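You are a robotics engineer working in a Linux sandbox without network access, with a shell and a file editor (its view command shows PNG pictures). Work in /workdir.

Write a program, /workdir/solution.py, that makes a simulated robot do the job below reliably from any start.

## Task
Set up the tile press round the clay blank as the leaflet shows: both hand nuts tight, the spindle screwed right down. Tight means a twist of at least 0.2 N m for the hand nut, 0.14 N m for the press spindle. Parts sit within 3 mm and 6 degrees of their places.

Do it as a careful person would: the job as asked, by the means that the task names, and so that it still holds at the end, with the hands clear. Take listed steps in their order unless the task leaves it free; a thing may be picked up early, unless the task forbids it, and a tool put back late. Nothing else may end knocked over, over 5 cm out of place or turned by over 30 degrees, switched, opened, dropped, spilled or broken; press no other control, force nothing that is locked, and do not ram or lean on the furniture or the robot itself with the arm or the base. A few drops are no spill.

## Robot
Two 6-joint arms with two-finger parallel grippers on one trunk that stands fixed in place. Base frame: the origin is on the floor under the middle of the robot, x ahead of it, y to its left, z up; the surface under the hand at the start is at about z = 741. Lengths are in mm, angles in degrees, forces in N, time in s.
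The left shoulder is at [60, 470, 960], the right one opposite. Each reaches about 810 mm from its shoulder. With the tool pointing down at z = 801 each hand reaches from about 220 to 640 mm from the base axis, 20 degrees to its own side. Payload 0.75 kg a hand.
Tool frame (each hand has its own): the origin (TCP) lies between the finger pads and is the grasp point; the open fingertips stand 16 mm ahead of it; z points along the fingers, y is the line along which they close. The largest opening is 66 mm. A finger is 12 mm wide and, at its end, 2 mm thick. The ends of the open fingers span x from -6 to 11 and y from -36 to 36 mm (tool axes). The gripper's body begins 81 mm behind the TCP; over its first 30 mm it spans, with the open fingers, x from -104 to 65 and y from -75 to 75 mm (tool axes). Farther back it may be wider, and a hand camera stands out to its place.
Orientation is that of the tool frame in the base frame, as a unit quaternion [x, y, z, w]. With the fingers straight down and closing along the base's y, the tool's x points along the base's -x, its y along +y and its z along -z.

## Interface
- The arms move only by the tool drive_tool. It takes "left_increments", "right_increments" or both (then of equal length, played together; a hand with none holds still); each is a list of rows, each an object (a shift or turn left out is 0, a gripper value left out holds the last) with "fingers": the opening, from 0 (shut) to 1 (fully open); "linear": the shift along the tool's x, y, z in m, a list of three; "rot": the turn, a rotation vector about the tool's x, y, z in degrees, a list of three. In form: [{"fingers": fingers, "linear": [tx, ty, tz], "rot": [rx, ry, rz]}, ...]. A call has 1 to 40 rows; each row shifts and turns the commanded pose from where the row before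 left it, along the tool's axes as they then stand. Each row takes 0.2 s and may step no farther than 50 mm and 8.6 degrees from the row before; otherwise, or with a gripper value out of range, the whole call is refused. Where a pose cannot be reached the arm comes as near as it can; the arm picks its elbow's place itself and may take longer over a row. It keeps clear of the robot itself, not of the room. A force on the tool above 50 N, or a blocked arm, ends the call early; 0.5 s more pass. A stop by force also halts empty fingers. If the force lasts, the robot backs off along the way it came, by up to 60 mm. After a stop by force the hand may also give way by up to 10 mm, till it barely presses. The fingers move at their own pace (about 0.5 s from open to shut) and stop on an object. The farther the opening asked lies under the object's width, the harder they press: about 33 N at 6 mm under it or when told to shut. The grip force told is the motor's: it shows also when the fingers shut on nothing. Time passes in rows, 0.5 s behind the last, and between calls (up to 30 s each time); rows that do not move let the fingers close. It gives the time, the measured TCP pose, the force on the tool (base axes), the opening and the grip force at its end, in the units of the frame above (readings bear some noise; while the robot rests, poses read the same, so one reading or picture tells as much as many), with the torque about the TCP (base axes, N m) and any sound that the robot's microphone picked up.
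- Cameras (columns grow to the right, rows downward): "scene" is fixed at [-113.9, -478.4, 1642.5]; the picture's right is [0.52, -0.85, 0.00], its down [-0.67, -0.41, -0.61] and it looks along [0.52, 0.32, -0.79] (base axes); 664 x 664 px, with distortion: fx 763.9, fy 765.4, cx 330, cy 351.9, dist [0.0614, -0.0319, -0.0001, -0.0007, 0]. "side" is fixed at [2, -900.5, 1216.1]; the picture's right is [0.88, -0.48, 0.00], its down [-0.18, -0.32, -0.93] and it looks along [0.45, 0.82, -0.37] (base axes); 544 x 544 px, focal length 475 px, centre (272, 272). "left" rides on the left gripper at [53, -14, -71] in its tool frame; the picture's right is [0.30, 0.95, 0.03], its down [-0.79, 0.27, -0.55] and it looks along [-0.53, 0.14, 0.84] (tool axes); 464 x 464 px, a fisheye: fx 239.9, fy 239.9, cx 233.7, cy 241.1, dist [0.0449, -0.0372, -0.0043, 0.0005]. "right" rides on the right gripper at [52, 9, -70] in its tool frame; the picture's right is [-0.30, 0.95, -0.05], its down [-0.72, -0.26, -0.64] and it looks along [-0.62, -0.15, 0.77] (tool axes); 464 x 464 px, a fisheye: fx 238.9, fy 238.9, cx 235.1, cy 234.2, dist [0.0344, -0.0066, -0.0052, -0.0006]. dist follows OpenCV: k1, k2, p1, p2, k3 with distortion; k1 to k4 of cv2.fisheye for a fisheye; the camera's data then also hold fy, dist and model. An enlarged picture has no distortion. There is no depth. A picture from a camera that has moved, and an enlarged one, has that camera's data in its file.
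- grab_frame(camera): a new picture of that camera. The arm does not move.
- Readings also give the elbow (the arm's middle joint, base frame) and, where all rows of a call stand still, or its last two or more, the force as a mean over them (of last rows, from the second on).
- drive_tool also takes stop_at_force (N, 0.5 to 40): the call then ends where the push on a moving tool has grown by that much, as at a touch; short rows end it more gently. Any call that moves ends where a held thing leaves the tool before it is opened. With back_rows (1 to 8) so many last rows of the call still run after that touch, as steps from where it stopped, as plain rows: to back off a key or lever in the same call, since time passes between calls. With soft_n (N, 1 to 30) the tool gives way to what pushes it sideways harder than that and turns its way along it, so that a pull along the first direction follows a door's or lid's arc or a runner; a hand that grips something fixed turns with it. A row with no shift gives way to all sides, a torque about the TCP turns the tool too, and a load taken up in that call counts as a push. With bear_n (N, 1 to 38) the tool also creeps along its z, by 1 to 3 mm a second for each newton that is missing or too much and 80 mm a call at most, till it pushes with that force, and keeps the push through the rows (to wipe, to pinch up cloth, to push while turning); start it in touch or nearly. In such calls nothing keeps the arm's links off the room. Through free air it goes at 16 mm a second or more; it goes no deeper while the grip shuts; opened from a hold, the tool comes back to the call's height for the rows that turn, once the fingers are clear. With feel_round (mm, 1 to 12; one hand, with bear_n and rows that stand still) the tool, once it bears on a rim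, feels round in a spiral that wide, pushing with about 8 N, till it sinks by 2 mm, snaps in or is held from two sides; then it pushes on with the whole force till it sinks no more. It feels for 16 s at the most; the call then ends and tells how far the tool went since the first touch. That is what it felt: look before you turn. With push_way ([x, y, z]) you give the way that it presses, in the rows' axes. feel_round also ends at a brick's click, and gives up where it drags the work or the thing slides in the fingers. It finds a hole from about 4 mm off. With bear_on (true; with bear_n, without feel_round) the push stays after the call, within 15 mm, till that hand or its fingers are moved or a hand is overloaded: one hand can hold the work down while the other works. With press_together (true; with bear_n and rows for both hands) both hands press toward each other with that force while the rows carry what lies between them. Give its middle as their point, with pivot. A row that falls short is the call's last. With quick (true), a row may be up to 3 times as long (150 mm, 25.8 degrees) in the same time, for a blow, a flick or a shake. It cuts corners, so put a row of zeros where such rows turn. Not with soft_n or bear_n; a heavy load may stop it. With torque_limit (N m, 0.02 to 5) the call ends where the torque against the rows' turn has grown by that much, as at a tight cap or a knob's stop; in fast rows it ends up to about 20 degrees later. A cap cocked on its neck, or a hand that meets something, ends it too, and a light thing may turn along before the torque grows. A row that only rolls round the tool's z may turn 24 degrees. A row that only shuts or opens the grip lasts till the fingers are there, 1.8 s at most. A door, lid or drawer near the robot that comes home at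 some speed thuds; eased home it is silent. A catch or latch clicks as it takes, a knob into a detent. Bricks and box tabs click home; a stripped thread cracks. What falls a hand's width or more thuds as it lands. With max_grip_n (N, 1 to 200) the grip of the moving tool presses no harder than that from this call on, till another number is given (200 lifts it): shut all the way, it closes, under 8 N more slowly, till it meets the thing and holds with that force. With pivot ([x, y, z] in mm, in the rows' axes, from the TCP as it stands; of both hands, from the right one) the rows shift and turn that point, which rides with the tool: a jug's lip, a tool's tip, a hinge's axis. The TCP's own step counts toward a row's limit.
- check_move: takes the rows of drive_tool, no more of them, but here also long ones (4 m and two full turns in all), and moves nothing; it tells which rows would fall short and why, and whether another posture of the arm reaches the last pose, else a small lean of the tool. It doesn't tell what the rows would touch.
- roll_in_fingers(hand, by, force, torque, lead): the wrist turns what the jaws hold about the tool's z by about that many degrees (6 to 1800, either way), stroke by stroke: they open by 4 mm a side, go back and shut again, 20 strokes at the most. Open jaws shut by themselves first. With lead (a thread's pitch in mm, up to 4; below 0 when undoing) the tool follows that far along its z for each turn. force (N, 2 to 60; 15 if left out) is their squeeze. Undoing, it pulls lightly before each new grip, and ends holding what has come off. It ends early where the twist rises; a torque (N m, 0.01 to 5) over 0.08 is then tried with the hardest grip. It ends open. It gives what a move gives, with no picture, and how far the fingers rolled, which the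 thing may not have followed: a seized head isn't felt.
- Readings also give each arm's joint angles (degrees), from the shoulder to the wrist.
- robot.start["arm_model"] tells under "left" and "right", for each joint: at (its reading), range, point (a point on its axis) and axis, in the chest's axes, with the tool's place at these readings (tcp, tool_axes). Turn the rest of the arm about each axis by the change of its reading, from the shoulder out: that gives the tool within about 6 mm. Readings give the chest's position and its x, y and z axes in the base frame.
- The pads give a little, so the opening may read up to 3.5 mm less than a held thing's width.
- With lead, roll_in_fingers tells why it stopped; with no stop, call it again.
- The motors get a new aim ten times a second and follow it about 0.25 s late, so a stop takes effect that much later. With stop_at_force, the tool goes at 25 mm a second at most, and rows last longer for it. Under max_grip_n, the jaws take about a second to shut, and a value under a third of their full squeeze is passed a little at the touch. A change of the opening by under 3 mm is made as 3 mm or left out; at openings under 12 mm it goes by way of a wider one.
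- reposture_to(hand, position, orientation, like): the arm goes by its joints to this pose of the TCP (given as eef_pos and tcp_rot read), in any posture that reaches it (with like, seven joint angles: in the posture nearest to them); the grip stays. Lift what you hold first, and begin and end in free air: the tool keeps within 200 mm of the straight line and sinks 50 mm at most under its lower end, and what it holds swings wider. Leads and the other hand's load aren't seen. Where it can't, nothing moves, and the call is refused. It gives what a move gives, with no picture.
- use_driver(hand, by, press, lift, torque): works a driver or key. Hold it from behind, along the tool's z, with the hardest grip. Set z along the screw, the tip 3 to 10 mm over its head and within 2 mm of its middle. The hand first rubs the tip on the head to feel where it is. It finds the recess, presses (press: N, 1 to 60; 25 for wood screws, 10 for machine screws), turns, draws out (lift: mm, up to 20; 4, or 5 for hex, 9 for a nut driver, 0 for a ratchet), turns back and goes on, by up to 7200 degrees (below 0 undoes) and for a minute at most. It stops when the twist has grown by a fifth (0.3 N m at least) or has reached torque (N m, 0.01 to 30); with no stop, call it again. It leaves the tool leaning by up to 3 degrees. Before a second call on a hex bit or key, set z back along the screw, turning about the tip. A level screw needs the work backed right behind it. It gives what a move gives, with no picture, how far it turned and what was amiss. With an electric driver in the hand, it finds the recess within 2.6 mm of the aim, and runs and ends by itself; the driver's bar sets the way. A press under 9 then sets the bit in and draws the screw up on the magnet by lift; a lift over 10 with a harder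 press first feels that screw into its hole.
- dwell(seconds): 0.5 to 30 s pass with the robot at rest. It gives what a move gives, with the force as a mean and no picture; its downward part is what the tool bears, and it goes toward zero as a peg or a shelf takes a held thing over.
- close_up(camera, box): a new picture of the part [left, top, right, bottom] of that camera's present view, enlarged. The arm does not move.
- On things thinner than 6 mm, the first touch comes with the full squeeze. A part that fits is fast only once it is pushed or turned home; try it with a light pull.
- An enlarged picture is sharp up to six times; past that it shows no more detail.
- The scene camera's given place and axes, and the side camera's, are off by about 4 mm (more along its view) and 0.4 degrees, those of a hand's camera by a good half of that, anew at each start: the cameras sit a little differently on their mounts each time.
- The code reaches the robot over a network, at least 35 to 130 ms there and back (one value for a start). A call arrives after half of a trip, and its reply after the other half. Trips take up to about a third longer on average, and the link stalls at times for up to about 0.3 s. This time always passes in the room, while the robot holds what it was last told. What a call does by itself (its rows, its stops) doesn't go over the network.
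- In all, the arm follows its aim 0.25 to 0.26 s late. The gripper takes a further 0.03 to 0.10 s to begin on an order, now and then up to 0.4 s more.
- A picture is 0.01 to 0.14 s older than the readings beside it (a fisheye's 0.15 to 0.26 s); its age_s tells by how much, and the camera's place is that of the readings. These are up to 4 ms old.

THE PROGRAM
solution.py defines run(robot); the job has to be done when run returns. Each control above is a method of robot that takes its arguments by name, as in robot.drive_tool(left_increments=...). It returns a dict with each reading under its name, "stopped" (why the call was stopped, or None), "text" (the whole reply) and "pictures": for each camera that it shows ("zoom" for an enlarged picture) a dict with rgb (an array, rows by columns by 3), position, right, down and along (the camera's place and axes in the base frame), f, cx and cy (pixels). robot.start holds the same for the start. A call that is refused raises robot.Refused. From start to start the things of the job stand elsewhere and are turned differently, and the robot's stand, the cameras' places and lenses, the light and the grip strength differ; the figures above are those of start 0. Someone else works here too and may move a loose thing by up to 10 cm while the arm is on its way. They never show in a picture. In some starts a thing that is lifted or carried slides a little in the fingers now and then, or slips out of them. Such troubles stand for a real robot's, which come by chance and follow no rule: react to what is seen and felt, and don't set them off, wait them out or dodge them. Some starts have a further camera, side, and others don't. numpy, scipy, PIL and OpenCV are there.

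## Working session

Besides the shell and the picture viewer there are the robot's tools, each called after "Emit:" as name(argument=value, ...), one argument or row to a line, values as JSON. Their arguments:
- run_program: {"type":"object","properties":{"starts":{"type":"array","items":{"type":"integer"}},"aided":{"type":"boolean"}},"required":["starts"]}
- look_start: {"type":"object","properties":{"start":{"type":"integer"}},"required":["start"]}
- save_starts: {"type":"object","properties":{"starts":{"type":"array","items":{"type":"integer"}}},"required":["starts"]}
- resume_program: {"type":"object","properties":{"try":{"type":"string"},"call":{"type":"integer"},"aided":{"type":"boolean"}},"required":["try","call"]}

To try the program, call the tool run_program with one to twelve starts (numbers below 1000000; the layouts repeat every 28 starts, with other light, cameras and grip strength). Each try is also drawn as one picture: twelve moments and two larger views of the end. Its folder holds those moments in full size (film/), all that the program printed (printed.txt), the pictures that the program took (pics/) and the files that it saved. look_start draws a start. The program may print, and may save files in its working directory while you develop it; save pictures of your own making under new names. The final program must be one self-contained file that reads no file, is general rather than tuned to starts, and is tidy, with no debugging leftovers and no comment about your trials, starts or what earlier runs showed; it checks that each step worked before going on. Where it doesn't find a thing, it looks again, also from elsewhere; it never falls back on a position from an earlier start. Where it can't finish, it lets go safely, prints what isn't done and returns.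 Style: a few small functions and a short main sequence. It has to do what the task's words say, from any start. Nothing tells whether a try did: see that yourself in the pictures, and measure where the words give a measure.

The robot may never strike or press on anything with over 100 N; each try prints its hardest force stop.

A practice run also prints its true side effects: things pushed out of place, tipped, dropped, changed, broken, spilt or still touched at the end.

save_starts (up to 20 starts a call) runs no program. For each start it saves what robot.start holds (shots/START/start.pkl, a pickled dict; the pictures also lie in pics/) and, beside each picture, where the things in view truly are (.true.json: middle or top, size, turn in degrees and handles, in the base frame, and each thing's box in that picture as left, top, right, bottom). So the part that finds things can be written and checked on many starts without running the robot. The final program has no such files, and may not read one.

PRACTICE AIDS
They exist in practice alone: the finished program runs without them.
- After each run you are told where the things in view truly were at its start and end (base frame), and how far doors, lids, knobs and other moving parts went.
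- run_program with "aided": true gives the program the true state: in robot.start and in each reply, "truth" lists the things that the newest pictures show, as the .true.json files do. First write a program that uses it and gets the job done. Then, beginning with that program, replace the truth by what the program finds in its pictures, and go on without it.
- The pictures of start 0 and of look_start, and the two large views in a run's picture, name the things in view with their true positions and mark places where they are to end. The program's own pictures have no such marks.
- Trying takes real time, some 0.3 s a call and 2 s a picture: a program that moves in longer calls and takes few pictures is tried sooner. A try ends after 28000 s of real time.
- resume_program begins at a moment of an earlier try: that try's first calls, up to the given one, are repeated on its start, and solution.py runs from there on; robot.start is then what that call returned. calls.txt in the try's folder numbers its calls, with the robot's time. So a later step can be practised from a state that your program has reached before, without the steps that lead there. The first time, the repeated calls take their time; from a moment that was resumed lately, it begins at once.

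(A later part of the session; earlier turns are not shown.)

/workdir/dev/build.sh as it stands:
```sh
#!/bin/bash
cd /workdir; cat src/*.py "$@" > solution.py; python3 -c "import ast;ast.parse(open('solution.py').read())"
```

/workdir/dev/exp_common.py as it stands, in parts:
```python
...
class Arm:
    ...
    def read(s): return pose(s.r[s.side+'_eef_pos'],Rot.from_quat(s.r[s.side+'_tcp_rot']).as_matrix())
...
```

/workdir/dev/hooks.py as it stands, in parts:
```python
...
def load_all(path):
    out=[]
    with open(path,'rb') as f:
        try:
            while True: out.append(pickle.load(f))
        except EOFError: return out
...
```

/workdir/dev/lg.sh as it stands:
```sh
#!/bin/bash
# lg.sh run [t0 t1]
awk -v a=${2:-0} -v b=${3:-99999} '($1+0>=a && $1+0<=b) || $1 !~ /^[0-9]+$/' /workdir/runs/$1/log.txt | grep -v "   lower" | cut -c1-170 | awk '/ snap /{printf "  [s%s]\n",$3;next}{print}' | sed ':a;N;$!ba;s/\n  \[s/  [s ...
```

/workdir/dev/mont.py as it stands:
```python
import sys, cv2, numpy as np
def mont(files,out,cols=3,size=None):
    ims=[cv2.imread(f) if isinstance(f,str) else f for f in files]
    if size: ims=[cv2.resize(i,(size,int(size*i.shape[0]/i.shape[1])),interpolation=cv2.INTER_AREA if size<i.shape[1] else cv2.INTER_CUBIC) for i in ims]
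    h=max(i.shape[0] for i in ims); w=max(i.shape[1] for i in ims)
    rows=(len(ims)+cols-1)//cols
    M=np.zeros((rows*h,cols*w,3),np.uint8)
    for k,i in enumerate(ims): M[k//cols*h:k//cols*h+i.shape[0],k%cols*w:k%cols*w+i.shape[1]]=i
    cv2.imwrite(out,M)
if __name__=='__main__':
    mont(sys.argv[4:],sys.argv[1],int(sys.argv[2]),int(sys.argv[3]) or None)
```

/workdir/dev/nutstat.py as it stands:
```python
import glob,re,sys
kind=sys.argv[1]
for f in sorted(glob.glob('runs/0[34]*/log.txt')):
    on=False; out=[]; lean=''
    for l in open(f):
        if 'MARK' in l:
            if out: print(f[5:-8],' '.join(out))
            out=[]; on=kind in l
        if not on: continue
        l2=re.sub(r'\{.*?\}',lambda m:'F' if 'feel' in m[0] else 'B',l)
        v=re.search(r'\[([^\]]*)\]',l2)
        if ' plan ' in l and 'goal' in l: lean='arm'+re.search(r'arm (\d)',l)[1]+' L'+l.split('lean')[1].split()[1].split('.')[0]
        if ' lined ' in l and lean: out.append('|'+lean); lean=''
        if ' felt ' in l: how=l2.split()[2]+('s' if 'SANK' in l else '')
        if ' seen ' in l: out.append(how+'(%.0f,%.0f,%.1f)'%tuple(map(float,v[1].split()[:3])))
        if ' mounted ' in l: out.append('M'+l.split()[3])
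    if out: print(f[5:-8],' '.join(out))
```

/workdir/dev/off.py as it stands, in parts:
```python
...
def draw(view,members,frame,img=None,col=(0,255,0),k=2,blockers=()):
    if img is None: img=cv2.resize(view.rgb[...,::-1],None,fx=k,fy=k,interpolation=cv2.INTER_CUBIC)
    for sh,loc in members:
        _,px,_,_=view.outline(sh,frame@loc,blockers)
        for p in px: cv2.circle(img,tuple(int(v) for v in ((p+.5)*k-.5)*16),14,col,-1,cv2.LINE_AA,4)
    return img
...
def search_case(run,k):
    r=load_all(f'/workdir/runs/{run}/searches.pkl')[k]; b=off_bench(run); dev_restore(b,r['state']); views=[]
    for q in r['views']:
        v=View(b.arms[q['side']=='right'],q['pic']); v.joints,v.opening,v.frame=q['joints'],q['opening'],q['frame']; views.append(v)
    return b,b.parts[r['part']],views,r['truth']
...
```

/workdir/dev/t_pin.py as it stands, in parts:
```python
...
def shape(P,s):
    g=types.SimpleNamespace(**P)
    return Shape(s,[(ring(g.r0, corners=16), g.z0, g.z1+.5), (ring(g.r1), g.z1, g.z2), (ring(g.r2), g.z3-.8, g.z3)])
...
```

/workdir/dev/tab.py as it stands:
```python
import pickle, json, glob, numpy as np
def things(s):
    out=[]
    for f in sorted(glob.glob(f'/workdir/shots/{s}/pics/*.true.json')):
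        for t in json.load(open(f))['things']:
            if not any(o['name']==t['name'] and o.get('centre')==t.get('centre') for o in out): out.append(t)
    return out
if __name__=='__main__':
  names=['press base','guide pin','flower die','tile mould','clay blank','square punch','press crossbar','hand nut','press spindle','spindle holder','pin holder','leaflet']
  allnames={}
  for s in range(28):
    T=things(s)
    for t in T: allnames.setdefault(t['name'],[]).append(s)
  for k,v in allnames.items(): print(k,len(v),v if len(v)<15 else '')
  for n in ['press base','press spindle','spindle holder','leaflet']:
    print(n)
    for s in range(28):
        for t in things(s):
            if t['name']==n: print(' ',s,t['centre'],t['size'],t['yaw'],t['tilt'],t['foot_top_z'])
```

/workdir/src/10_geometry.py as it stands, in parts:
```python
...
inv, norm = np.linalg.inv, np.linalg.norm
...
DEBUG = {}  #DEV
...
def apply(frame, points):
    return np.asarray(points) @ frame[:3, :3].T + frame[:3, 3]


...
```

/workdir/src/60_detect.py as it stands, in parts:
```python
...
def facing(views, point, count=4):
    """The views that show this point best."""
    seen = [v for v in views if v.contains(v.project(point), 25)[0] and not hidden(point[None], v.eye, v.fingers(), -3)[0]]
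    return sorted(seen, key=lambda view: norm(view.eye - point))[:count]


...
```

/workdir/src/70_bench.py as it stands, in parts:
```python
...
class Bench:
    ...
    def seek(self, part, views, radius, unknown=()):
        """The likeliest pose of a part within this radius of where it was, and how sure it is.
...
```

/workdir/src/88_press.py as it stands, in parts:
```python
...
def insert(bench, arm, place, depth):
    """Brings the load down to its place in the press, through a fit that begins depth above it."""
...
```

```bash
cd /workdir && dev/lg.sh 040_start119 372 440; echo; dev/lg.sh 040_start122 478 570; echo; dev/lg.sh 040_start124 1050 1130
```

```text
387 locate die 0.68 [-1.46 1.71 -0.84 -0.17 -0.12 0.06] [s31]
390 locate die 0.55 [ 0.13 -0.11 -0.44 0.15 0.08 0.21] [s32]
393 locate die 0.51 [ 0.37 0.04 0.08 -0. -0.01 0.21] [s33]
393 pick die off [-0.48 0.54 -1.48 -0.07 0.42 0.19]
394 gripped 42.9 54.51 33.0
394 TROUBLE the fingers did not get hold of the die
409 search die 170 [0.02 0.4 2.05 0.03]

478 TROUBLE the right arm was stopped: stopped in row 10 (right hand): the held thing left the tool; the commanded pose is now the measured one
484 hold clay 0.02 [-0.04 -0. -0.01 0.01 -0.01 -0.04] 0.02 [-0.04 -0. -0.01 0.01 -0.01 -0.04] [s49]
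500 search clay 170 [ 0.02 0.37 90.01 0.29 3.69 0.55 93.85 0.33] [s50]
500 plan clay 0.61 now 0.43 direct 0.61 arm 0 goal [502.25 197.07 796.39] lean 21.49 24.92 w 42.56
518 locate clay 0.55 [ 3.99 7.63 0.08 0. -0.01 4.59] [s51]
521 locate clay 0.58 [ 0.12 0.44 -0.95 -0. -0.01 -0.11] [s52]
524 locate clay 0.52 [-0.17 -0.13 -1.92 0. -0.01 -0.29] [s53]
524 pick clay off [-0.47 -0.58 -2.72 -0.37 -0.12 -0.55]
528 gripped 0.0 42.56 0.1
528 TROUBLE the fingers did not get hold of the clay
552 search clay 170 [ 0.05 0.71 89.99 0.33] [s54]
552 plan clay 0.52 now 0.41 direct 0.52 arm 0 goal [502.25 197.07 796.39] lean 20.02 19.92 w 42.56
568 locate clay 0.77 [ 0.48 1.22 -1.46 -0.02 0.06 0.09] [s55]

1052 twists [0. 0.17 0.29 0.4 ] 24.8 
1052 stroke 210.36 0.0 0.4 [ 0.02 -0.14 0.4 ] [-0.7 -1.1 -1.2] 24.8
1054 MARK step 9 spindle
1054 plan spindle 2.88 now 0.57 direct 10.9 arm 1 via [505.25 -0. 747.92] lean 28.89 28.88 w 44.79
1076 locate spindle 0.47 [-0.51 0.66 -0.13 0.06 -0. -0.51] [s133]
1082 locate spindle 0.38 [-0.01 0.18 -0.37 0.02 0. 0.14] [s134]
1086 locate spindle 0.19 [1.04 0.57 0.98 0.01 0. 0.5 ] [s135]
1086 TROUBLE the spindle has been moved
1101 search spindle 170 [ 72.98 0.34 179.99 0.11 73.92 0.04 180. 0. ]
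```

```bash
cd /workdir && dev/lg.sh 040_start119 409 530; echo; dev/lg.sh 040_start124 1101 1290; cat > /tmp/mm.py <<'E'
import sys,cv2
sys.path.insert(0,'/workdir/dev')
from mont import mont
mont([cv2.imread('/workdir/runs/%s/s%03d.jpg'%(a.split(':')[0],int(n))) for a in sys.argv[3:] for n in a.split(':')[1].split(',')],'/tmp/m.png',int(sys.argv[1]),int(sys.argv[2]))
E
cp /tmp/mm.py dev/mm.py; python3 dev/mm.py 4 400 040_start119:31,32,33,34 040_start122:50,51,53,54 040_start124:133,134,135,136
```

```text
409 search die 170 [0.02 0.4 2.05 0.03]
481 search die 2000 [0.04 0.45 2.87 0.04] [s34]
481 plan die 1.98 now 0.82 direct 1000.01 arm 0 via [425. 120. 729.56] lean 39.98 40.0 w 54.51
506 locate die 0.67 [-0.43 1.37 -0.8 -0.13 -0.06 -0.05] [s35]
512 locate die 0.54 [ 0.29 -0.34 -0.59 0.02 0.09 0.06] [s36]
515 locate die 0.48 [ 0.58 0. 0.1 -0.04 -0.27 0.27] [s37]
515 pick die off [ 1.28 -0.71 1.35 -0.04 -0.62 0.07]
517 gripped 53.7 54.51 33.2
523 hold die 0.51 [-0.15 0.09 -0. -0.21 0.06 -0.07] 0.51 [-0.15 0.09 -0. -0.21 0.06 -0.07] [s38]
530 locate die 0.75 [-0.87 3.11 -2.93 0.06 -0.04 -0.1 ] [s39]
530 plan die 0.01 now 0.01 direct 0.01 arm 0 goal [483.81 276.85 749.43] lean 5.06 4.87 w 54.51

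1101 search spindle 170 [ 72.98 0.34 179.99 0.11 73.92 0.04 180. 0. ]
1181 search spindle 2000 [ 73.09 0.48 179.97 0.16 18.2 0.03 180. 0. ] [s136]
1181 plan spindle 2.84 now 0.63 direct 17.19 arm 1 via [460.25 15. 747.92] lean 28.88 28.88 w 44.79
1225 locate spindle 0.62 [ 3.51 1.06 -1.96 -0.2 0.01 1.61] [s137]
1231 locate spindle 0.65 [-0.06 0. 0.66 -0.1 0.01 -0.21] [s138]
1234 locate spindle 0.57 [ 0.47 -0.18 0.69 -0.1 -0. 0.2 ] [s139]
1234 pick spindle off [-0.14 0.15 0.37 -0.03 -0.23 0.04]
1236 gripped 42.9 44.79 32.6
1243 hold spindle 0.56 [-0.19 -0.24 0. -0.03 -0.14 0.29] 0.56 [-0.19 -0.24 0. -0.03 -0.14 0.29] [s140]
1250 locate spindle 0.64 [ 1.02 -1.33 -2.55 0. -0.12 -0.71] [s141]
1250 plan spindle 1.27 now 0.79 direct 1.27 arm 1 goal [ 471.36 -224.54 825.41] lean 49.17 24.88 w 44.79
1258 locate spindle 0.57 [ 2.22 -0.74 -1.47 -0.01 -0.15 -1.12] [s142]
1261 locate spindle 0.58 [-0.35 0.2 1.65 0. -0.06 0.32] [s143]
1266 locate spindle 0.51 [ 0.94 0.55 0.33 -0. -0.06 0.49] [s144]
1266 pick spindle off [ 1.42 -0.71 1.52 0.17 0. 0.65]
1268 gripped 42.9 44.79 32.8
1276 hold spindle 0.47 [ 0.29 0.02 -0. -0.21 -0.24 0.46] 0.58 [ 0.4 -0.13 2.38 -0.22 -0.69 0.09] [s145]
1276 locate base 0.79 [-2.16 -0.07 -0.36 0.05 0.4 0.45] [s146]
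1281 lined 28.37 [-0.07 -0.45 33.97 0.02 0. 0.11] [0.1 0.5 0.8]
1285 felt {'seconds': np.float64(3.7820303177255394)} [-2.17 0.62 -5.39 0.18 0.29 0.21] [-1.2 0.9 4.9] 
1286 locate base 0.76 [-0.27 -0.41 -0.63 -0.06 -0.15 -0.22] [s147]
1286 seen [-2.61 0.98 -4.76 0.03 0.31 0.43]
```

View /tmp/m.png

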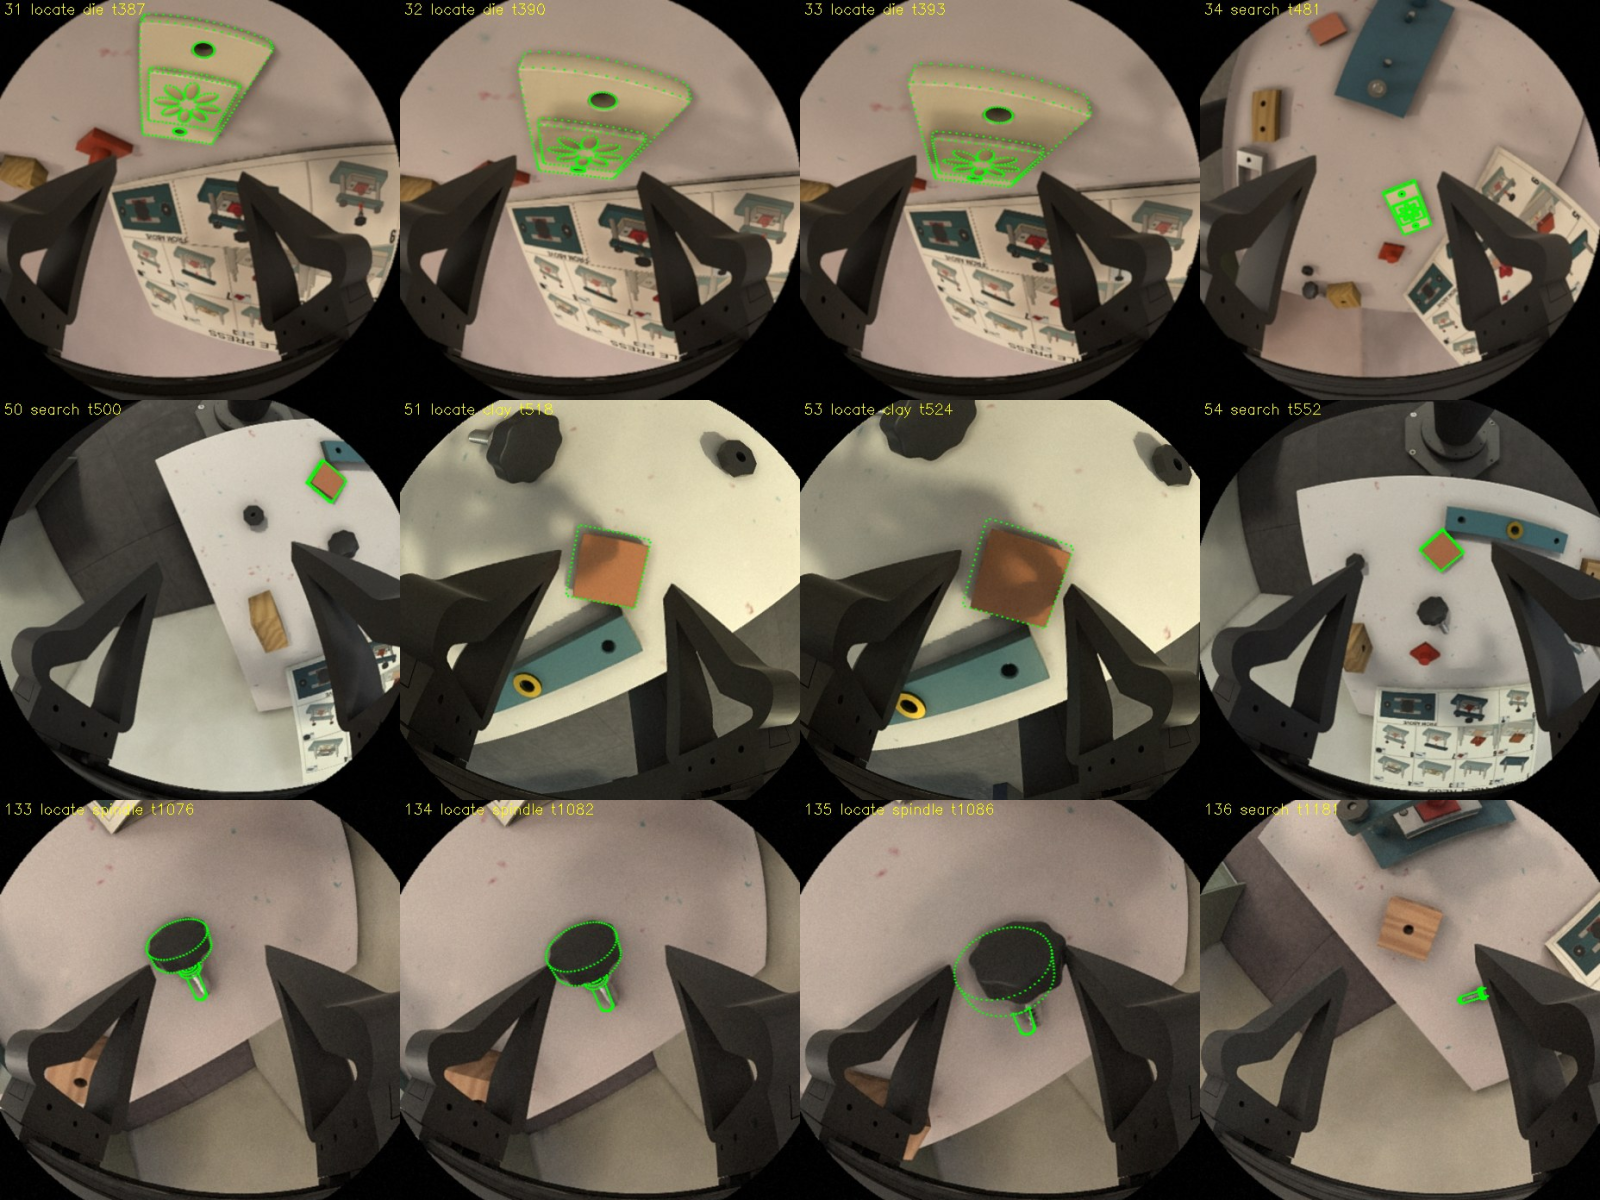

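```bash
cd /workdir && dev/build.sh dev/hooks.py && python3 -m pyflakes solution.py 2>/dev/null | head; df -h /workdir | tail -1
```

```text
/dev/vda        252G   11G   71G  14% /
```

Emit:
run_program(
  starts=[125,126,127,128,129,130,131,133,138],
)

```text
start 125: the program ran to its end; ended at 1710 s after 1002 calls; force stops 0; side effects: none; picture: runs/041_start125/film.png
truly, at the start (base frame, mm): press base middle [565.0, -1.0, 791.0], turned 37.0 degrees; guide pin middle [379.0, 175.0, 757.0], turned 62.0 degrees; guide pin middle [375.0, 137.0, 757.0], turned 70.0 degrees; flower die middle [527.0, 120.0, 736.0], turned 76.0 degrees; tile mould middle [574.0, 243.0, 740.0], turned -127.0 degrees; clay blank middle [525.0, -271.0, 736.0], turned -32.0 degrees; square punch middle [376.0, -273.0, 744.0], turned -43.0 degrees; press crossbar middle [385.0, -17.0, 739.0], turned -82.0 degrees; hand nut middle [419.0, 257.0, 738.0], turned -71.0 degrees; hand nut middle [443.0, -227.0, 738.0], turned -45.0 degrees; press spindle middle [710.0, -183.0, 746.0], turned 49.0 degrees; pin holder middle [377.0, 156.0, 740.0], turned -96.0 degrees; spindle holder middle [614.0, -260.0, 750.0], turned -73.0 degrees; folded orange t-shirt middle [422.0, 478.0, 760.0]; folded orange t-shirt middle [419.0, 470.0, 740.0]
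truly, at the end (base frame, mm): press base middle [488.0, 206.0, 791.0], turned 67.0 degrees; guide pin middle [474.0, 171.0, 760.0], turned 103.0 degrees; guide pin middle [503.0, 239.0, 760.0], turned -100.0 degrees; flower die middle [489.0, 205.0, 758.0], turned 67.0 degrees; tile mould middle [490.0, 205.0, 770.0], turned 67.0 degrees; clay blank middle [488.0, 204.0, 769.0], turned 67.0 degrees; square punch middle [490.0, 205.0, 788.0], turned -23.0 degrees; press crossbar middle [488.0, 207.0, 833.0], turned -114.0 degrees; hand nut middle [460.0, 139.0, 847.0], turned -159.0 degrees; hand nut middle [517.0, 272.0, 847.0], turned -160.0 degrees; press spindle middle [488.0, 207.0, 841.0], turned 146.0 degrees; folded orange t-shirt middle [422.0, 478.0, 760.0]; folded orange t-shirt middle [419.0, 470.0, 740.0]
Trying again, as the right arm does not get to [ 701. -188.  749.].
Trying again, as the spindle is not where it was.
The press is set up.

start 126: the program ran to its end; ended at 1237 s after 683 calls; force stops 0; side effects: none; picture: runs/041_start126/film.png
truly, at the start (base frame, mm): press base middle [404.0, -15.0, 799.0], turned -99.0 degrees; guide pin middle [291.0, 74.0, 765.0], turned 19.0 degrees; guide pin middle [271.0, 39.0, 765.0], turned 174.0 degrees; flower die middle [491.0, 148.0, 744.0], turned 132.0 degrees; tile mould middle [552.0, 53.0, 747.0], turned 27.0 degrees; clay blank middle [324.0, 270.0, 743.0], turned -73.0 degrees; square punch middle [417.0, -202.0, 751.0], turned 165.0 degrees; press crossbar middle [259.0, -121.0, 747.0], turned -98.0 degrees; hand nut middle [350.0, -268.0, 745.0], turned 84.0 degrees; hand nut middle [216.0, -330.0, 745.0], turned -144.0 degrees; press spindle middle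 [524.0, -263.0, 753.0], turned 105.0 degrees; pin holder middle [281.0, 57.0, 747.0], turned -120.0 degrees; spindle holder middle [444.0, -320.0, 757.0], turned -121.0 degrees
truly, at the end (base frame, mm): press base middle [371.0, -25.0, 799.0], turned -105.0 degrees; guide pin middle [381.0, 12.0, 768.0], turned -5.0 degrees; guide pin middle [362.0, -61.0, 768.0], turned 19.0 degrees; flower die middle [372.0, -24.0, 766.0], turned -104.0 degrees; tile mould middle [372.0, -25.0, 778.0], turned -104.0 degrees; clay blank middle [373.0, -24.0, 777.0], turned 76.0 degrees; square punch middle [372.0, -25.0, 797.0], turned -13.0 degrees; press crossbar middle [372.0, -24.0, 843.0], turned 76.0 degrees; hand nut middle [352.0, -97.0, 857.0], turned 130.0 degrees; hand nut middle [391.0, 47.0, 857.0], turned 84.0 degrees; press spindle middle [372.0, -24.0, 851.0], turned -112.0 degrees; folded orange t-shirt middle [483.0, 498.0, 767.0]; folded orange t-shirt middle [481.0, 490.0, 747.0]; spindle holder middle [444.0, -320.0, 757.0], turned -121.0 degrees
Trying again, as the nut is not where it was.
The press is set up.

start 127: the program ran to its end; ended at 1200 s after 731 calls; force stops 0; side effects: none; picture: runs/041_start127/film.png
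truly, at the start (base frame, mm): press base middle [575.0, -120.0, 804.0], turned 108.0 degrees; guide pin middle [404.0, -12.0, 771.0], turned 143.0 degrees; guide pin middle [376.0, -39.0, 771.0], turned 166.0 degrees; flower die middle [413.0, -156.0, 750.0], turned 121.0 degrees; tile mould middle [528.0, 103.0, 753.0], turned 104.0 degrees; clay blank middle [415.0, 152.0, 749.0], turned 37.0 degrees; square punch middle [302.0, -317.0, 757.0], turned 62.0 degrees; press crossbar middle [304.0, 7.0, 753.0], turned 86.0 degrees; hand nut middle [388.0, -281.0, 751.0], turned -173.0 degrees; hand nut middle [320.0, -184.0, 751.0], turned -124.0 degrees; press spindle middle [657.0, -381.0, 759.0], turned -139.0 degrees; pin holder middle [390.0, -26.0, 753.0], turned -135.0 degrees; spindle holder middle [601.0, -339.0, 778.0], turned -120.0 degrees
truly, at the end (base frame, mm): press base middle [500.0, -290.0, 804.0], turned 77.0 degrees; guide pin middle [492.0, -325.0, 774.0], turned -4.0 degrees; guide pin middle [509.0, -254.0, 774.0], turned -163.0 degrees; flower die middle [501.0, -290.0, 771.0], turned -103.0 degrees; tile mould middle [500.0, -289.0, 783.0], turned -103.0 degrees; clay blank middle [501.0, -290.0, 783.0], turned 76.0 degrees; square punch middle [501.0, -289.0, 802.0], turned -103.0 degrees; press crossbar middle [501.0, -290.0, 847.0], turned 76.0 degrees; hand nut middle [483.0, -360.0, 861.0], turned 16.0 degrees; hand nut middle [517.0, -219.0, 861.0], turned 62.0 degrees; press spindle middle [501.0, -290.0, 854.0], turned 95.0 degrees; folded orange t-shirt middle [491.0, 414.0, 773.0]; folded orange t-shirt middle [483.0, 411.0, 753.0]
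Trying again, as the right arm was stopped: stopped in row 8 (right hand): the held thing left the tool; the commanded pose is now the measured one.
Trying again, as the right arm was stopped: stopped in row 9 (right hand): the held thing left the tool; the commanded pose is now the measured one.
The press is set up.

start 128: the program ran to its end; ended at 1182 s after 748 calls; force stops 0; side effects: none; picture: runs/041_start128/film.png
truly, at the start (base frame, mm): press base middle [571.0, -123.0, 799.0], turned 16.0 degrees; guide pin middle [397.0, 25.0, 765.0], turned -57.0 degrees; guide pin middle [380.0, -10.0, 765.0], turned 168.0 degrees; flower die middle [619.0, 83.0, 744.0], turned -142.0 degrees; tile mould middle [381.0, 194.0, 747.0], turned -102.0 degrees; clay blank middle [479.0, 177.0, 743.0], turned -119.0 degrees; square punch middle [356.0, -371.0, 751.0], turned 128.0 degrees; press crossbar middle [414.0, -145.0, 747.0], turned -82.0 degrees; hand nut middle [335.0, -311.0, 746.0], turned -116.0 degrees; hand nut middle [394.0, -318.0, 746.0], turned 23.0 degrees; press spindle middle [494.0, -361.0, 753.0], turned -51.0 degrees; pin holder middle [388.0, 8.0, 747.0], turned -115.0 degrees; spindle holder middle [589.0, -380.0, 757.0], turned -39.0 degrees
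truly, at the end (base frame, mm): press base middle [440.0, -181.0, 799.0], turned -44.0 degrees; guide pin middle [467.0, -207.0, 768.0], turned -136.0 degrees; guide pin middle [414.0, -155.0, 768.0], turned -122.0 degrees; flower die middle [441.0, -181.0, 766.0], turned -44.0 degrees; tile mould middle [442.0, -181.0, 778.0], turned -44.0 degrees; clay blank middle [440.0, -182.0, 777.0], turned 136.0 degrees; square punch middle [442.0, -180.0, 796.0], turned 46.0 degrees; press crossbar middle [440.0, -180.0, 842.0], turned -45.0 degrees; hand nut middle [493.0, -232.0, 856.0], turned -8.0 degrees; hand nut middle [388.0, -129.0, 856.0], turned 126.0 degrees; press spindle middle [440.0, -180.0, 850.0], turned -142.0 degrees; folded orange t-shirt middle [557.0, 443.0, 767.0]; folded orange t-shirt middle [548.0, 441.0, 747.0]
The press is set up.

start 129: the program ran to its end; ended at 1096 s after 700 calls; force stops 0; side effects: none; picture: runs/041_start129/film.png
truly, at the start (base frame, mm): press base middle [528.0, 11.0, 808.0], turned -89.0 degrees; guide pin middle [357.0, 281.0, 773.0], turned 95.0 degrees; guide pin middle [336.0, 248.0, 773.0], turned 105.0 degrees; flower die middle [477.0, 179.0, 752.0], turned -76.0 degrees; tile mould middle [616.0, 308.0, 755.0], turned 30.0 degrees; clay blank middle [404.0, -151.0, 751.0], turned 91.0 degrees; square punch middle [286.0, -223.0, 759.0], turned 94.0 degrees; press crossbar middle [357.0, 18.0, 755.0], turned -80.0 degrees; hand nut middle [313.0, -164.0, 753.0], turned -66.0 degrees; hand nut middle [426.0, 404.0, 753.0], turned -116.0 degrees; press spindle middle [456.0, -272.0, 761.0], turned -72.0 degrees; pin holder middle [346.0, 265.0, 755.0], turned -122.0 degrees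; spindle holder middle [520.0, -198.0, 765.0], turned 46.0 degrees
truly, at the end (base frame, mm): press base middle [471.0, 258.0, 808.0], turned -86.0 degrees; guide pin middle [469.0, 295.0, 776.0], turned 105.0 degrees; guide pin middle [475.0, 219.0, 776.0], turned -75.0 degrees; flower die middle [472.0, 257.0, 774.0], turned -86.0 degrees; tile mould middle [473.0, 256.0, 786.0], turned -86.0 degrees; clay blank middle [471.0, 258.0, 786.0], turned -86.0 degrees; square punch middle [472.0, 257.0, 805.0], turned 4.0 degrees; press crossbar middle [472.0, 257.0, 852.0], turned -86.0 degrees; hand nut middle [465.0, 333.0, 866.0], turned 145.0 degrees; hand nut middle [477.0, 183.0, 866.0], turned 115.0 degrees; press spindle middle [472.0, 257.0, 860.0], turned 51.0 degrees; folded orange t-shirt middle [414.0, 606.0, 775.0]; folded orange t-shirt middle [410.0, 599.0, 755.0]; pin holder middle [345.0, 267.0, 755.0], turned -123.0 degrees
The press is set up.

start 130: the program ran to its end; ended at 1222 s after 735 calls; force stops 0; side effects: none; picture: runs/041_start130/film.png
truly, at the start (base frame, mm): press base middle [565.0, -4.0, 796.0], turned 130.0 degrees; guide pin middle [463.0, 126.0, 763.0], turned 115.0 degrees; guide pin middle [438.0, 98.0, 763.0], turned 44.0 degrees; flower die middle [356.0, 274.0, 743.0], turned 84.0 degrees; tile mould middle [511.0, 253.0, 746.0], turned -65.0 degrees; clay blank middle [465.0, 341.0, 742.0], turned 80.0 degrees; square punch middle [337.0, 3.0, 750.0], turned 25.0 degrees; press crossbar middle [411.0, -36.0, 746.0], turned 88.0 degrees; hand nut middle [370.0, -171.0, 744.0], turned -81.0 degrees; hand nut middle [323.0, -184.0, 744.0], turned -34.0 degrees; press spindle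 middle [497.0, -278.0, 752.0], turned -46.0 degrees; pin holder middle [451.0, 112.0, 746.0], turned -133.0 degrees; spindle holder middle [549.0, -230.0, 770.0], turned 130.0 degrees
truly, at the end (base frame, mm): press base middle [556.0, 378.0, 796.0], turned 99.0 degrees; guide pin middle [551.0, 413.0, 766.0], turned -102.0 degrees; guide pin middle [562.0, 343.0, 766.0], turned 65.0 degrees; flower die middle [557.0, 378.0, 764.0], turned 99.0 degrees; tile mould middle [558.0, 377.0, 775.0], turned -81.0 degrees; clay blank middle [556.0, 378.0, 775.0], turned 99.0 degrees; square punch middle [558.0, 377.0, 793.0], turned 99.0 degrees; press crossbar middle [557.0, 378.0, 837.0], turned 99.0 degrees; hand nut middle [545.0, 448.0, 851.0], turned -156.0 degrees; hand nut middle [567.0, 309.0, 851.0], turned -156.0 degrees; press spindle middle [557.0, 378.0, 845.0], turned -92.0 degrees; folded orange t-shirt middle [398.0, 581.0, 767.0]; folded orange t-shirt middle [393.0, 574.0, 747.0]
The press is set up.

start 131: the program ran to its end; ended at 1105 s after 652 calls; force stops 0; side effects: none; picture: runs/041_start131/film.png
truly, at the start (base frame, mm): press base middle [430.0, -3.0, 793.0], turned -87.0 degrees; guide pin middle [381.0, 230.0, 759.0], turned 30.0 degrees; guide pin middle [390.0, 192.0, 759.0], turned -161.0 degrees; flower die middle [570.0, 61.0, 738.0], turned 3.0 degrees; tile mould middle [533.0, 188.0, 742.0], turned -48.0 degrees; clay blank middle [262.0, 156.0, 737.0], turned -65.0 degrees; square punch middle [540.0, -63.0, 746.0], turned -134.0 degrees; press crossbar middle [347.0, -69.0, 741.0], turned 96.0 degrees; hand nut middle [319.0, -207.0, 740.0], turned 14.0 degrees; hand nut middle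 [263.0, -190.0, 740.0], turned 16.0 degrees; press spindle middle [521.0, -293.0, 747.0], turned -163.0 degrees; pin holder middle [385.0, 211.0, 742.0], turned -77.0 degrees; spindle holder middle [561.0, -241.0, 751.0], turned -77.0 degrees; leaflet middle [761.0, 41.0, 857.0], turned -84.0 degrees
truly, at the end (base frame, mm): press base middle [344.0, -18.0, 793.0], turned -136.0 degrees; guide pin middle [317.0, -44.0, 762.0], turned -148.0 degrees; guide pin middle [371.0, 7.0, 762.0], turned 140.0 degrees; flower die middle [343.0, -18.0, 760.0], turned 43.0 degrees; tile mould middle [344.0, -18.0, 772.0], turned -137.0 degrees; clay blank middle [345.0, -19.0, 771.0], turned -46.0 degrees; square punch middle [345.0, -17.0, 790.0], turned -47.0 degrees; press crossbar middle [344.0, -17.0, 836.0], turned -136.0 degrees; hand nut middle [397.0, 32.0, 850.0], turned -31.0 degrees; hand nut middle [291.0, -69.0, 850.0], turned 120.0 degrees; press spindle middle [344.0, -17.0, 844.0], turned -121.0 degrees; folded orange t-shirt middle [367.0, 565.0, 761.0]; folded orange t-shirt middle [364.0, 557.0, 742.0]; pin holder middle [385.0, 214.0, 742.0], turned -76.0 degrees
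The press is set up.

start 133: the program ran to its end; ended at 949 s after 595 calls; force stops 0; side effects: none; picture: runs/041_start133/film.png
truly, at the start (base frame, mm): press base middle [479.0, -19.0, 792.0], turned -76.0 degrees; guide pin middle [415.0, 211.0, 759.0], turned 47.0 degrees; guide pin middle [416.0, 173.0, 759.0], turned 45.0 degrees; flower die middle [578.0, 136.0, 739.0], turned 139.0 degrees; tile mould middle [564.0, 377.0, 743.0], turned -6.0 degrees; clay blank middle [568.0, -141.0, 739.0], turned 23.0 degrees; square punch middle [395.0, -127.0, 746.0], turned 152.0 degrees; press crossbar middle [320.0, -84.0, 742.0], turned 92.0 degrees; hand nut middle [319.0, 290.0, 741.0], turned -135.0 degrees; hand nut middle [387.0, -270.0, 741.0], turned -107.0 degrees; press spindle middle [629.0, -24.0, 748.0], turned 44.0 degrees; pin holder middle [416.0, 192.0, 743.0], turned -89.0 degrees; spindle holder middle [546.0, -265.0, 752.0], turned -46.0 degrees; folded orange t-shirt middle [409.0, 578.0, 763.0]; folded orange t-shirt middle [408.0, 569.0, 743.0]
truly, at the end (base frame, mm): press base middle [347.0, 107.0, 792.0], turned -57.0 degrees; guide pin middle [328.0, 137.0, 762.0], turned 48.0 degrees; guide pin middle [366.0, 78.0, 762.0], turned -102.0 degrees; flower die middle [347.0, 108.0, 760.0], turned 123.0 degrees; tile mould middle [347.0, 108.0, 772.0], turned -57.0 degrees; clay blank middle [348.0, 108.0, 771.0], turned 33.0 degrees; square punch middle [347.0, 108.0, 789.0], turned 123.0 degrees; press crossbar middle [347.0, 107.0, 833.0], turned -57.0 degrees; hand nut middle [309.0, 166.0, 846.0], turned 6.0 degrees; hand nut middle [385.0, 49.0, 846.0], turned -172.0 degrees; press spindle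 middle [347.0, 107.0, 840.0], turned 66.0 degrees; folded orange t-shirt middle [409.0, 578.0, 763.0]; folded orange t-shirt middle [408.0, 569.0, 743.0]
The press is set up.

start 138: the program ran to its end; ended at 1562 s after 930 calls; force stops 0; side effects: none; picture: runs/041_start138/film.png
truly, at the start (base frame, mm): press base middle [594.0, 16.0, 806.0], turned 43.0 degrees; guide pin middle [349.0, 109.0, 774.0], turned -71.0 degrees; guide pin middle [361.0, 74.0, 774.0], turned -71.0 degrees; flower die middle [651.0, 207.0, 753.0], turned 96.0 degrees; tile mould middle [466.0, 251.0, 757.0], turned 5.0 degrees; clay blank middle [536.0, -214.0, 752.0], turned -35.0 degrees; square punch middle [387.0, -205.0, 760.0], turned 163.0 degrees; press crossbar middle [421.0, -59.0, 756.0], turned -117.0 degrees; hand nut middle [348.0, 199.0, 755.0], turned 124.0 degrees; hand nut middle [442.0, -319.0, 755.0], turned 125.0 degrees; press spindle middle [617.0, -139.0, 762.0], turned -69.0 degrees; pin holder middle [355.0, 91.0, 757.0], turned -71.0 degrees; folded orange t-shirt middle [446.0, 500.0, 777.0]; spindle holder middle [637.0, -241.0, 780.0], turned -29.0 degrees; folded orange t-shirt middle [437.0, 499.0, 757.0]
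truly, at the end (base frame, mm): press base middle [426.0, 240.0, 806.0], turned 125.0 degrees; guide pin middle [406.0, 269.0, 776.0], turned -55.0 degrees; guide pin middle [447.0, 211.0, 776.0], turned -113.0 degrees; flower die middle [426.0, 240.0, 774.0], turned -55.0 degrees; tile mould middle [427.0, 240.0, 786.0], turned -55.0 degrees; clay blank middle [425.0, 240.0, 785.0], turned 35.0 degrees; square punch middle [427.0, 239.0, 804.0], turned 35.0 degrees; press crossbar middle [426.0, 240.0, 847.0], turned -55.0 degrees; hand nut middle [467.0, 183.0, 861.0], turned 6.0 degrees; hand nut middle [385.0, 298.0, 861.0], turned -40.0 degrees; press spindle middle [426.0, 240.0, 855.0], turned -59.0 degrees; folded orange t-shirt middle [446.0, 500.0, 777.0]; folded orange t-shirt middle [437.0, 499.0, 757.0]
Trying again, as the nut has been moved.
The press is set up.
```

View /workdir/runs/041_start130/film.png

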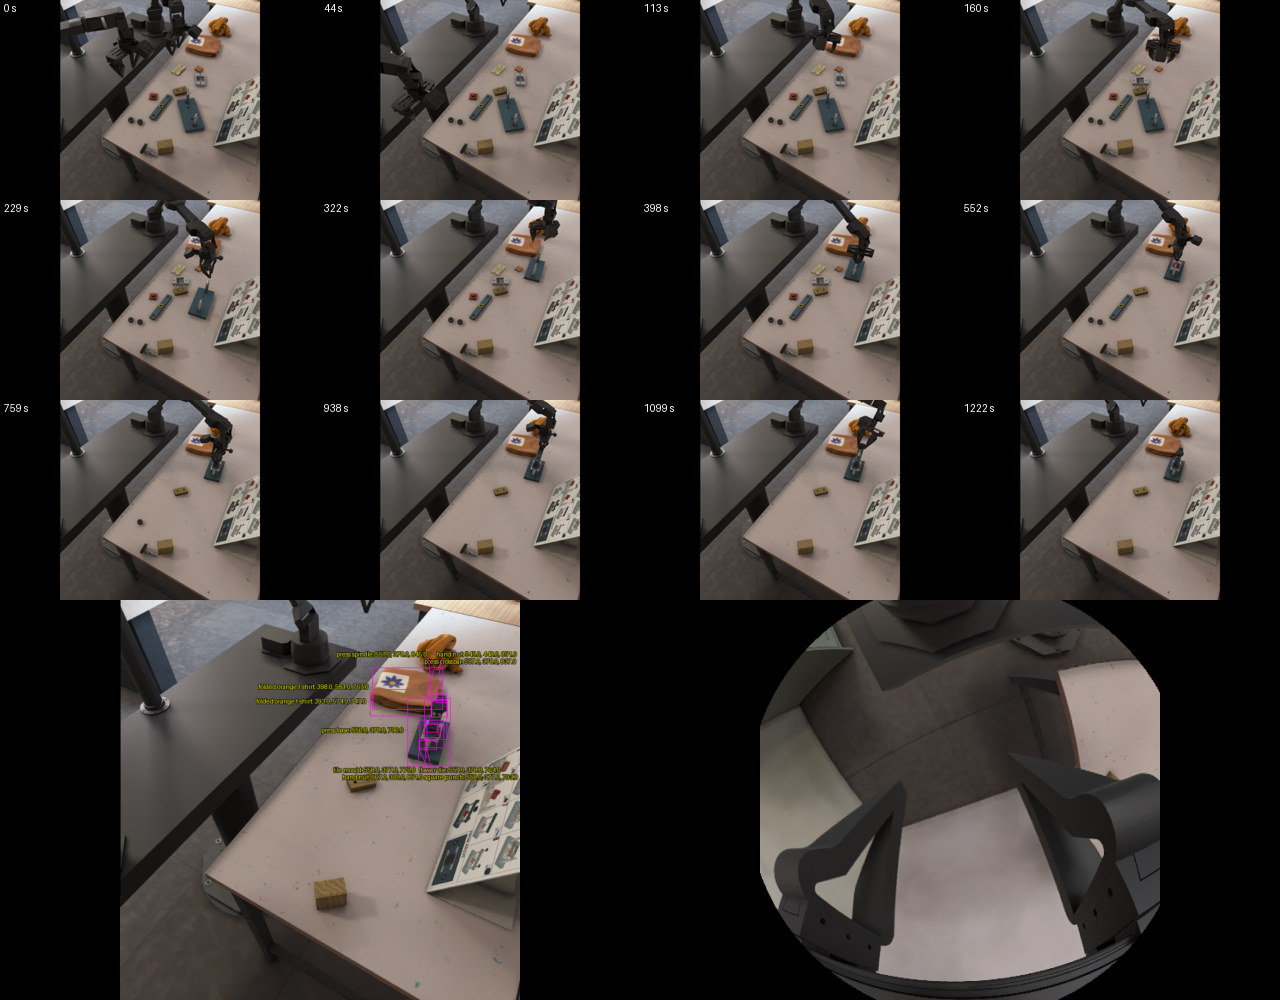

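```bash
cd /workdir; grep -h "set down" runs/041*/log.txt | tr -s ' '; sed -i "s/0\[34\]\*/'+(sys.argv[2] if len(sys.argv)>2 else '0[34]')+'*/" dev/nutstat.py; python3 dev/nutstat.py nut 041 | cut -c10-; t=$(grep "TROUBLE" runs/041_start125/log.txt | head -1 | awk '{print $1}'); dev/lg.sh 041_start125 $((t-45)) $((t+330))
```

```text
282 set down [-53.68 105.96 0.41 -0.96 1.88 -5.61] [-12.3 8.2 4.8]
346 set down [-35.62 126.22 3.51 -0.74 1.63 -4.32] [-2.7 1.2 4.4]
397 set down [-55.56 10.33 0.76 -0.54 -0.49 -1.77] [-7.3 5.9 7.5]
252 set down [-39.75 -14.13 0.11 0.52 -0.73 -1.42] [-0.2 0. 3.9]
322 set down [-15.46 10.38 0.33 -0.05 -0.32 2.41] [-2.3 4.1 7.2]
143 set down [-82.82 -78.32 1.61 0.04 0.11 1.84] [-4.2 0.3 7.3]
200 set down [-22.35 -91.66 3.35 0.54 0.79 2.4 ] [-1.9 -0.9 5.4]
192 set down [-113.82 34.4 4.04 -1.41 0.01 -2.63] [-3.1 -2.9 5.5]
248 set down [ -43.16 -114.37 -3.05 0.76 0.7 2.25] [-2.9 -0.9 8. ]
184 set down [-65.2 113.51 7.06 -0.88 0.56 -3.53] [-5.5 3.2 6.8]
239 set down [ 3.48 135.09 9.65 -1.03 1.51 -3.61] [-3. 2. 8.1]
194 set down [ 65.04 111.56 1.24 0.41 2.14 -3.35] [-2.8 2.3 8.8]
254 set down [ 5.46 142.55 2.11 -0.52 2.15 -3.52] [-7.7 4.6 10.5]
311 set down [-32.71 140.21 4.19 -0.79 1.13 -1.98] [0.9 0.5 5.5]
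194 set down [-141.42 7.07 -0.97 -1.23 0.16 -2.28] [-1.3 -3.2 5. ]
144 set down [-99.25 26.62 -0.46 0.1 -0.23 2.89] [-1. 3.5 7.2]
201 set down [-51.84 89.77 -1. -0.14 -0.06 -0.94] [-2. 2.6 6.6]
255 set down [-75.78 58.14 0.74 -0.35 -0.18 4.32] [-13.1 9.1 7.8]
317 set down [-97.73 89.63 5.14 -0.06 0.07 -4.77] [-4.7 0.8 6.6]
379 set down [-87.02 88.17 6.09 -1.69 -0.46 -2.14] [0.2 0.2 3.3]
125 |arm0 L4 B(1,-0,0.1) M0.63
125 |arm0 L4 B(1,2,2.8) Fs(1,0,-1.1) M0.63
126 |arm1 L0 B(-1,-0,-1.7) M0.56
126 |arm1 L24 B(-0,-0,3.6) F(-0,-0,-0.8) M0.73
127 |arm1 L0 B(-1,1,-2.2) M0.67
127 |arm1 L0 B(0,2,1.0) M0.62
128 |arm1 L0 B(-0,-0,4.1) Fs(1,-1,-0.9) M0.69
128 |arm1 L4 B(1,-1,-0.4) M0.64
129 |arm0 L0 B(-1,-1,4.9) Fs(1,0,-0.3) M0.68
129 |arm0 L29 B(-0,-3,3.9) Fs(2,0,-1.2) M0.78
130 |arm0 L0 B(1,0,0.6) M0.69
130 |arm0 L9 B(-1,-2,3.2) Fs(1,-0,-0.8) M0.71
131 |arm1 L20 B(-0,0,3.9) F(-0,1,0.3) M0.77
131 |arm1 L4 B(-3,-1,3.4) Fs(1,-0,-1.4) M0.76
133 |arm1 L19 B(-1,-0,-0.4) M0.61
133 |arm0 L4 B(-0,-0,-0.1) M0.61
138 |arm0 L0 B(0,-0,0.3) M0.72
138 |arm0 L14 B(-0,1,0.1) M0.75
1213 MARK step 9 spindle
1213 plan spindle 13.35 now 10.15 direct 1000.31 arm 1 via [ 355.56 -140.24 733.17] lean 44.2 44.22 w 10.62
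1248 locate spindle 0.47 [ 2.02 -1.63 0.29 0.02 -0. -2.4 ] [s159]
1251 locate spindle 0.43 [-0.07 -0.37 -1.08 0.01 0. 0.57] [s160]
1256 TROUBLE the right arm does not get to [ 701. -188. 749.]
1272 search spindle 170 [ 72.97 0.41 179.97 0.24 69.52 0.39 178.88 0.14]
1350 search spindle 2000 [ 73.02 0.75 179.93 0.27] [s161]
1350 plan spindle 2.06 now 0.09 direct 2.76 arm 0 via [365. -6.48 733.17] lean 3.02 3.0 w 46.36
1380 locate spindle 0.01 [-0.6 -0.03 0.14 0. -0. 0.25] [s162]
1380 TROUBLE the spindle is not where it was
1394 search spindle 170 [ 73. 0.14 179.87 0.06 73.49 0.03 178.76 0. ]
1470 search spindle 2000 [ 73.06 0.53 179.91 0.23 72.46 0.47 177.56 0.07] [s163]
1470 plan spindle 4.13 now 1.44 direct 1000.31 arm 1 via [ 380. -171.48 733.17] lean 35.2 35.26 w 10.62
1516 locate spindle 0.46 [ 0.68 0.03 -0.34 0. 0.01 -1.24] [s164]
1519 locate spindle 0.45 [ 0.91 -0.4 -0.34 0. 0.02 0.37] [s165]
1523 locate spindle 0.44 [ 0.02 -0.44 0.21 -0.01 -0.05 0.31] [s166]
1523 pick spindle off [-0.36 0.68 0.62 -0.13 0.09 0.55]
1524 gripped 10.1 10.62 33.5
1531 hold spindle 0.32 [ 0.2 -0.22 -0.03 -0.14 -0.08 -0.85] 0.52 [-0.38 -0.07 -4.5 2.85 2.54 0.28] [s167]
1538 locate spindle 0.52 [ 1.27 1.14 -1.75 -0.04 0. 1.31] [s168]
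1538 plan spindle 1.34 now 0.87 direct 1.34 arm 0 goal [488.4 199.96 814.04] lean 48.04 24.78 w 46.36
1554 locate spindle 0.65 [ 1.35 -0.39 -0.49 -0.09 -0. 0.92] [s169]
1556 locate spindle 0.63 [ 0.13 0.21 0.67 -0.11 -0.01 0.1 ] [s170]
1560 locate spindle 0.52 [-0.35 0.03 0.53 0.05 0.01 -0.6 ] [s171]
1560 pick spindle off [-1.44 0.72 0.22 0.09 0.03 -0.66]
1561 gripped 44.6 46.36 33.2
1572 hold spindle 0.45 [ 0.07 0.03 -0.02 -0.12 -0.26 0.22] 0.45 [ 0.07 0.03 -0.02 -0.12 -0.26 0.22] [s172]
1572 locate base 0.59 [ 0.93 1.73 -0.26 -0.2 -0.02 -0.45] [s173]
1575 lined 29.36 [-0.21 0.66 36.37 0.15 -0.02 -0.09] [-0.1 0.5 0.8]
1580 felt {'seconds': np.float64(3.858392615384616)} [ 1.23 -0.53 -3.02 -0.2 0.14 1.19] [ 0.4 -0.7 6.4] 
1581 locate base 0.49 [-0.02 -0.01 0.14 -0.04 0.03 0.12] [s174]
1581 seen [ 1.27 -0.54 -3.17 -0.19 0.19 1.07]
1586 locate base 0.51 [-0.05 -0.31 -0.07 -0.03 0.11 0.27] [s175]
1586 mounted spindle 0.31 [ 0.06 0.01 -0.62 -0.13 0.01 0.09] [s176]
```

```bash
cd /workdir && cat > /tmp/t3.py <<'E'
exec(open('/workdir/dev/off.py').read())
run='041_start125'; S=load_all(f'/workdir/runs/{run}/searches.pkl'); k=[i for i,q in enumerate(S) if q['state']['t']>=1300][0]; del S
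b,p,views,_=search_case(run,k); print(p.middle,len(views))
f,s=b.seek(p,views,2000); m=apply(f,p.shape.middle); print(m,s)
print(sorted([(round(float(c[2]),2),round(float(c[3]),2),apply(c[1],p.shape.middle).round().tolist()) for c in DEBUG['cand']])[::-1][:6])
near=facing(views,m); print(len(near),[round(norm(v.eye-m)) for v in near])
ims=[draw(v,p.alone,f) for v in near]+[cv2.imread(f'/workdir/runs/{run}/s{n}.jpg') for n in (159,160,162,164)]
mont(ims,'/tmp/m.png',4,400)
E
python3 /tmp/t3.py
```

```text
[ 709.59 -190.97  741.25] 16
 search spindle 2000 [ 73.02   0.75 179.93   0.27]
[601.83 516.88 743.94] 0.7487674640446174
[(0.75, 0.56, [602.0, 517.0, 744.0]), (0.74, 0.6, [614.0, 512.0, 744.0]), (0.6, 0.57, [573.0, 471.0, 744.0]), (0.51, 0.72, [748.0, -192.0, 742.0]), (0.51, 0.67, [691.0, -187.0, 743.0]), (0.46, 0.63, [573.0, 485.0, 744.0])]
1 [744]
```

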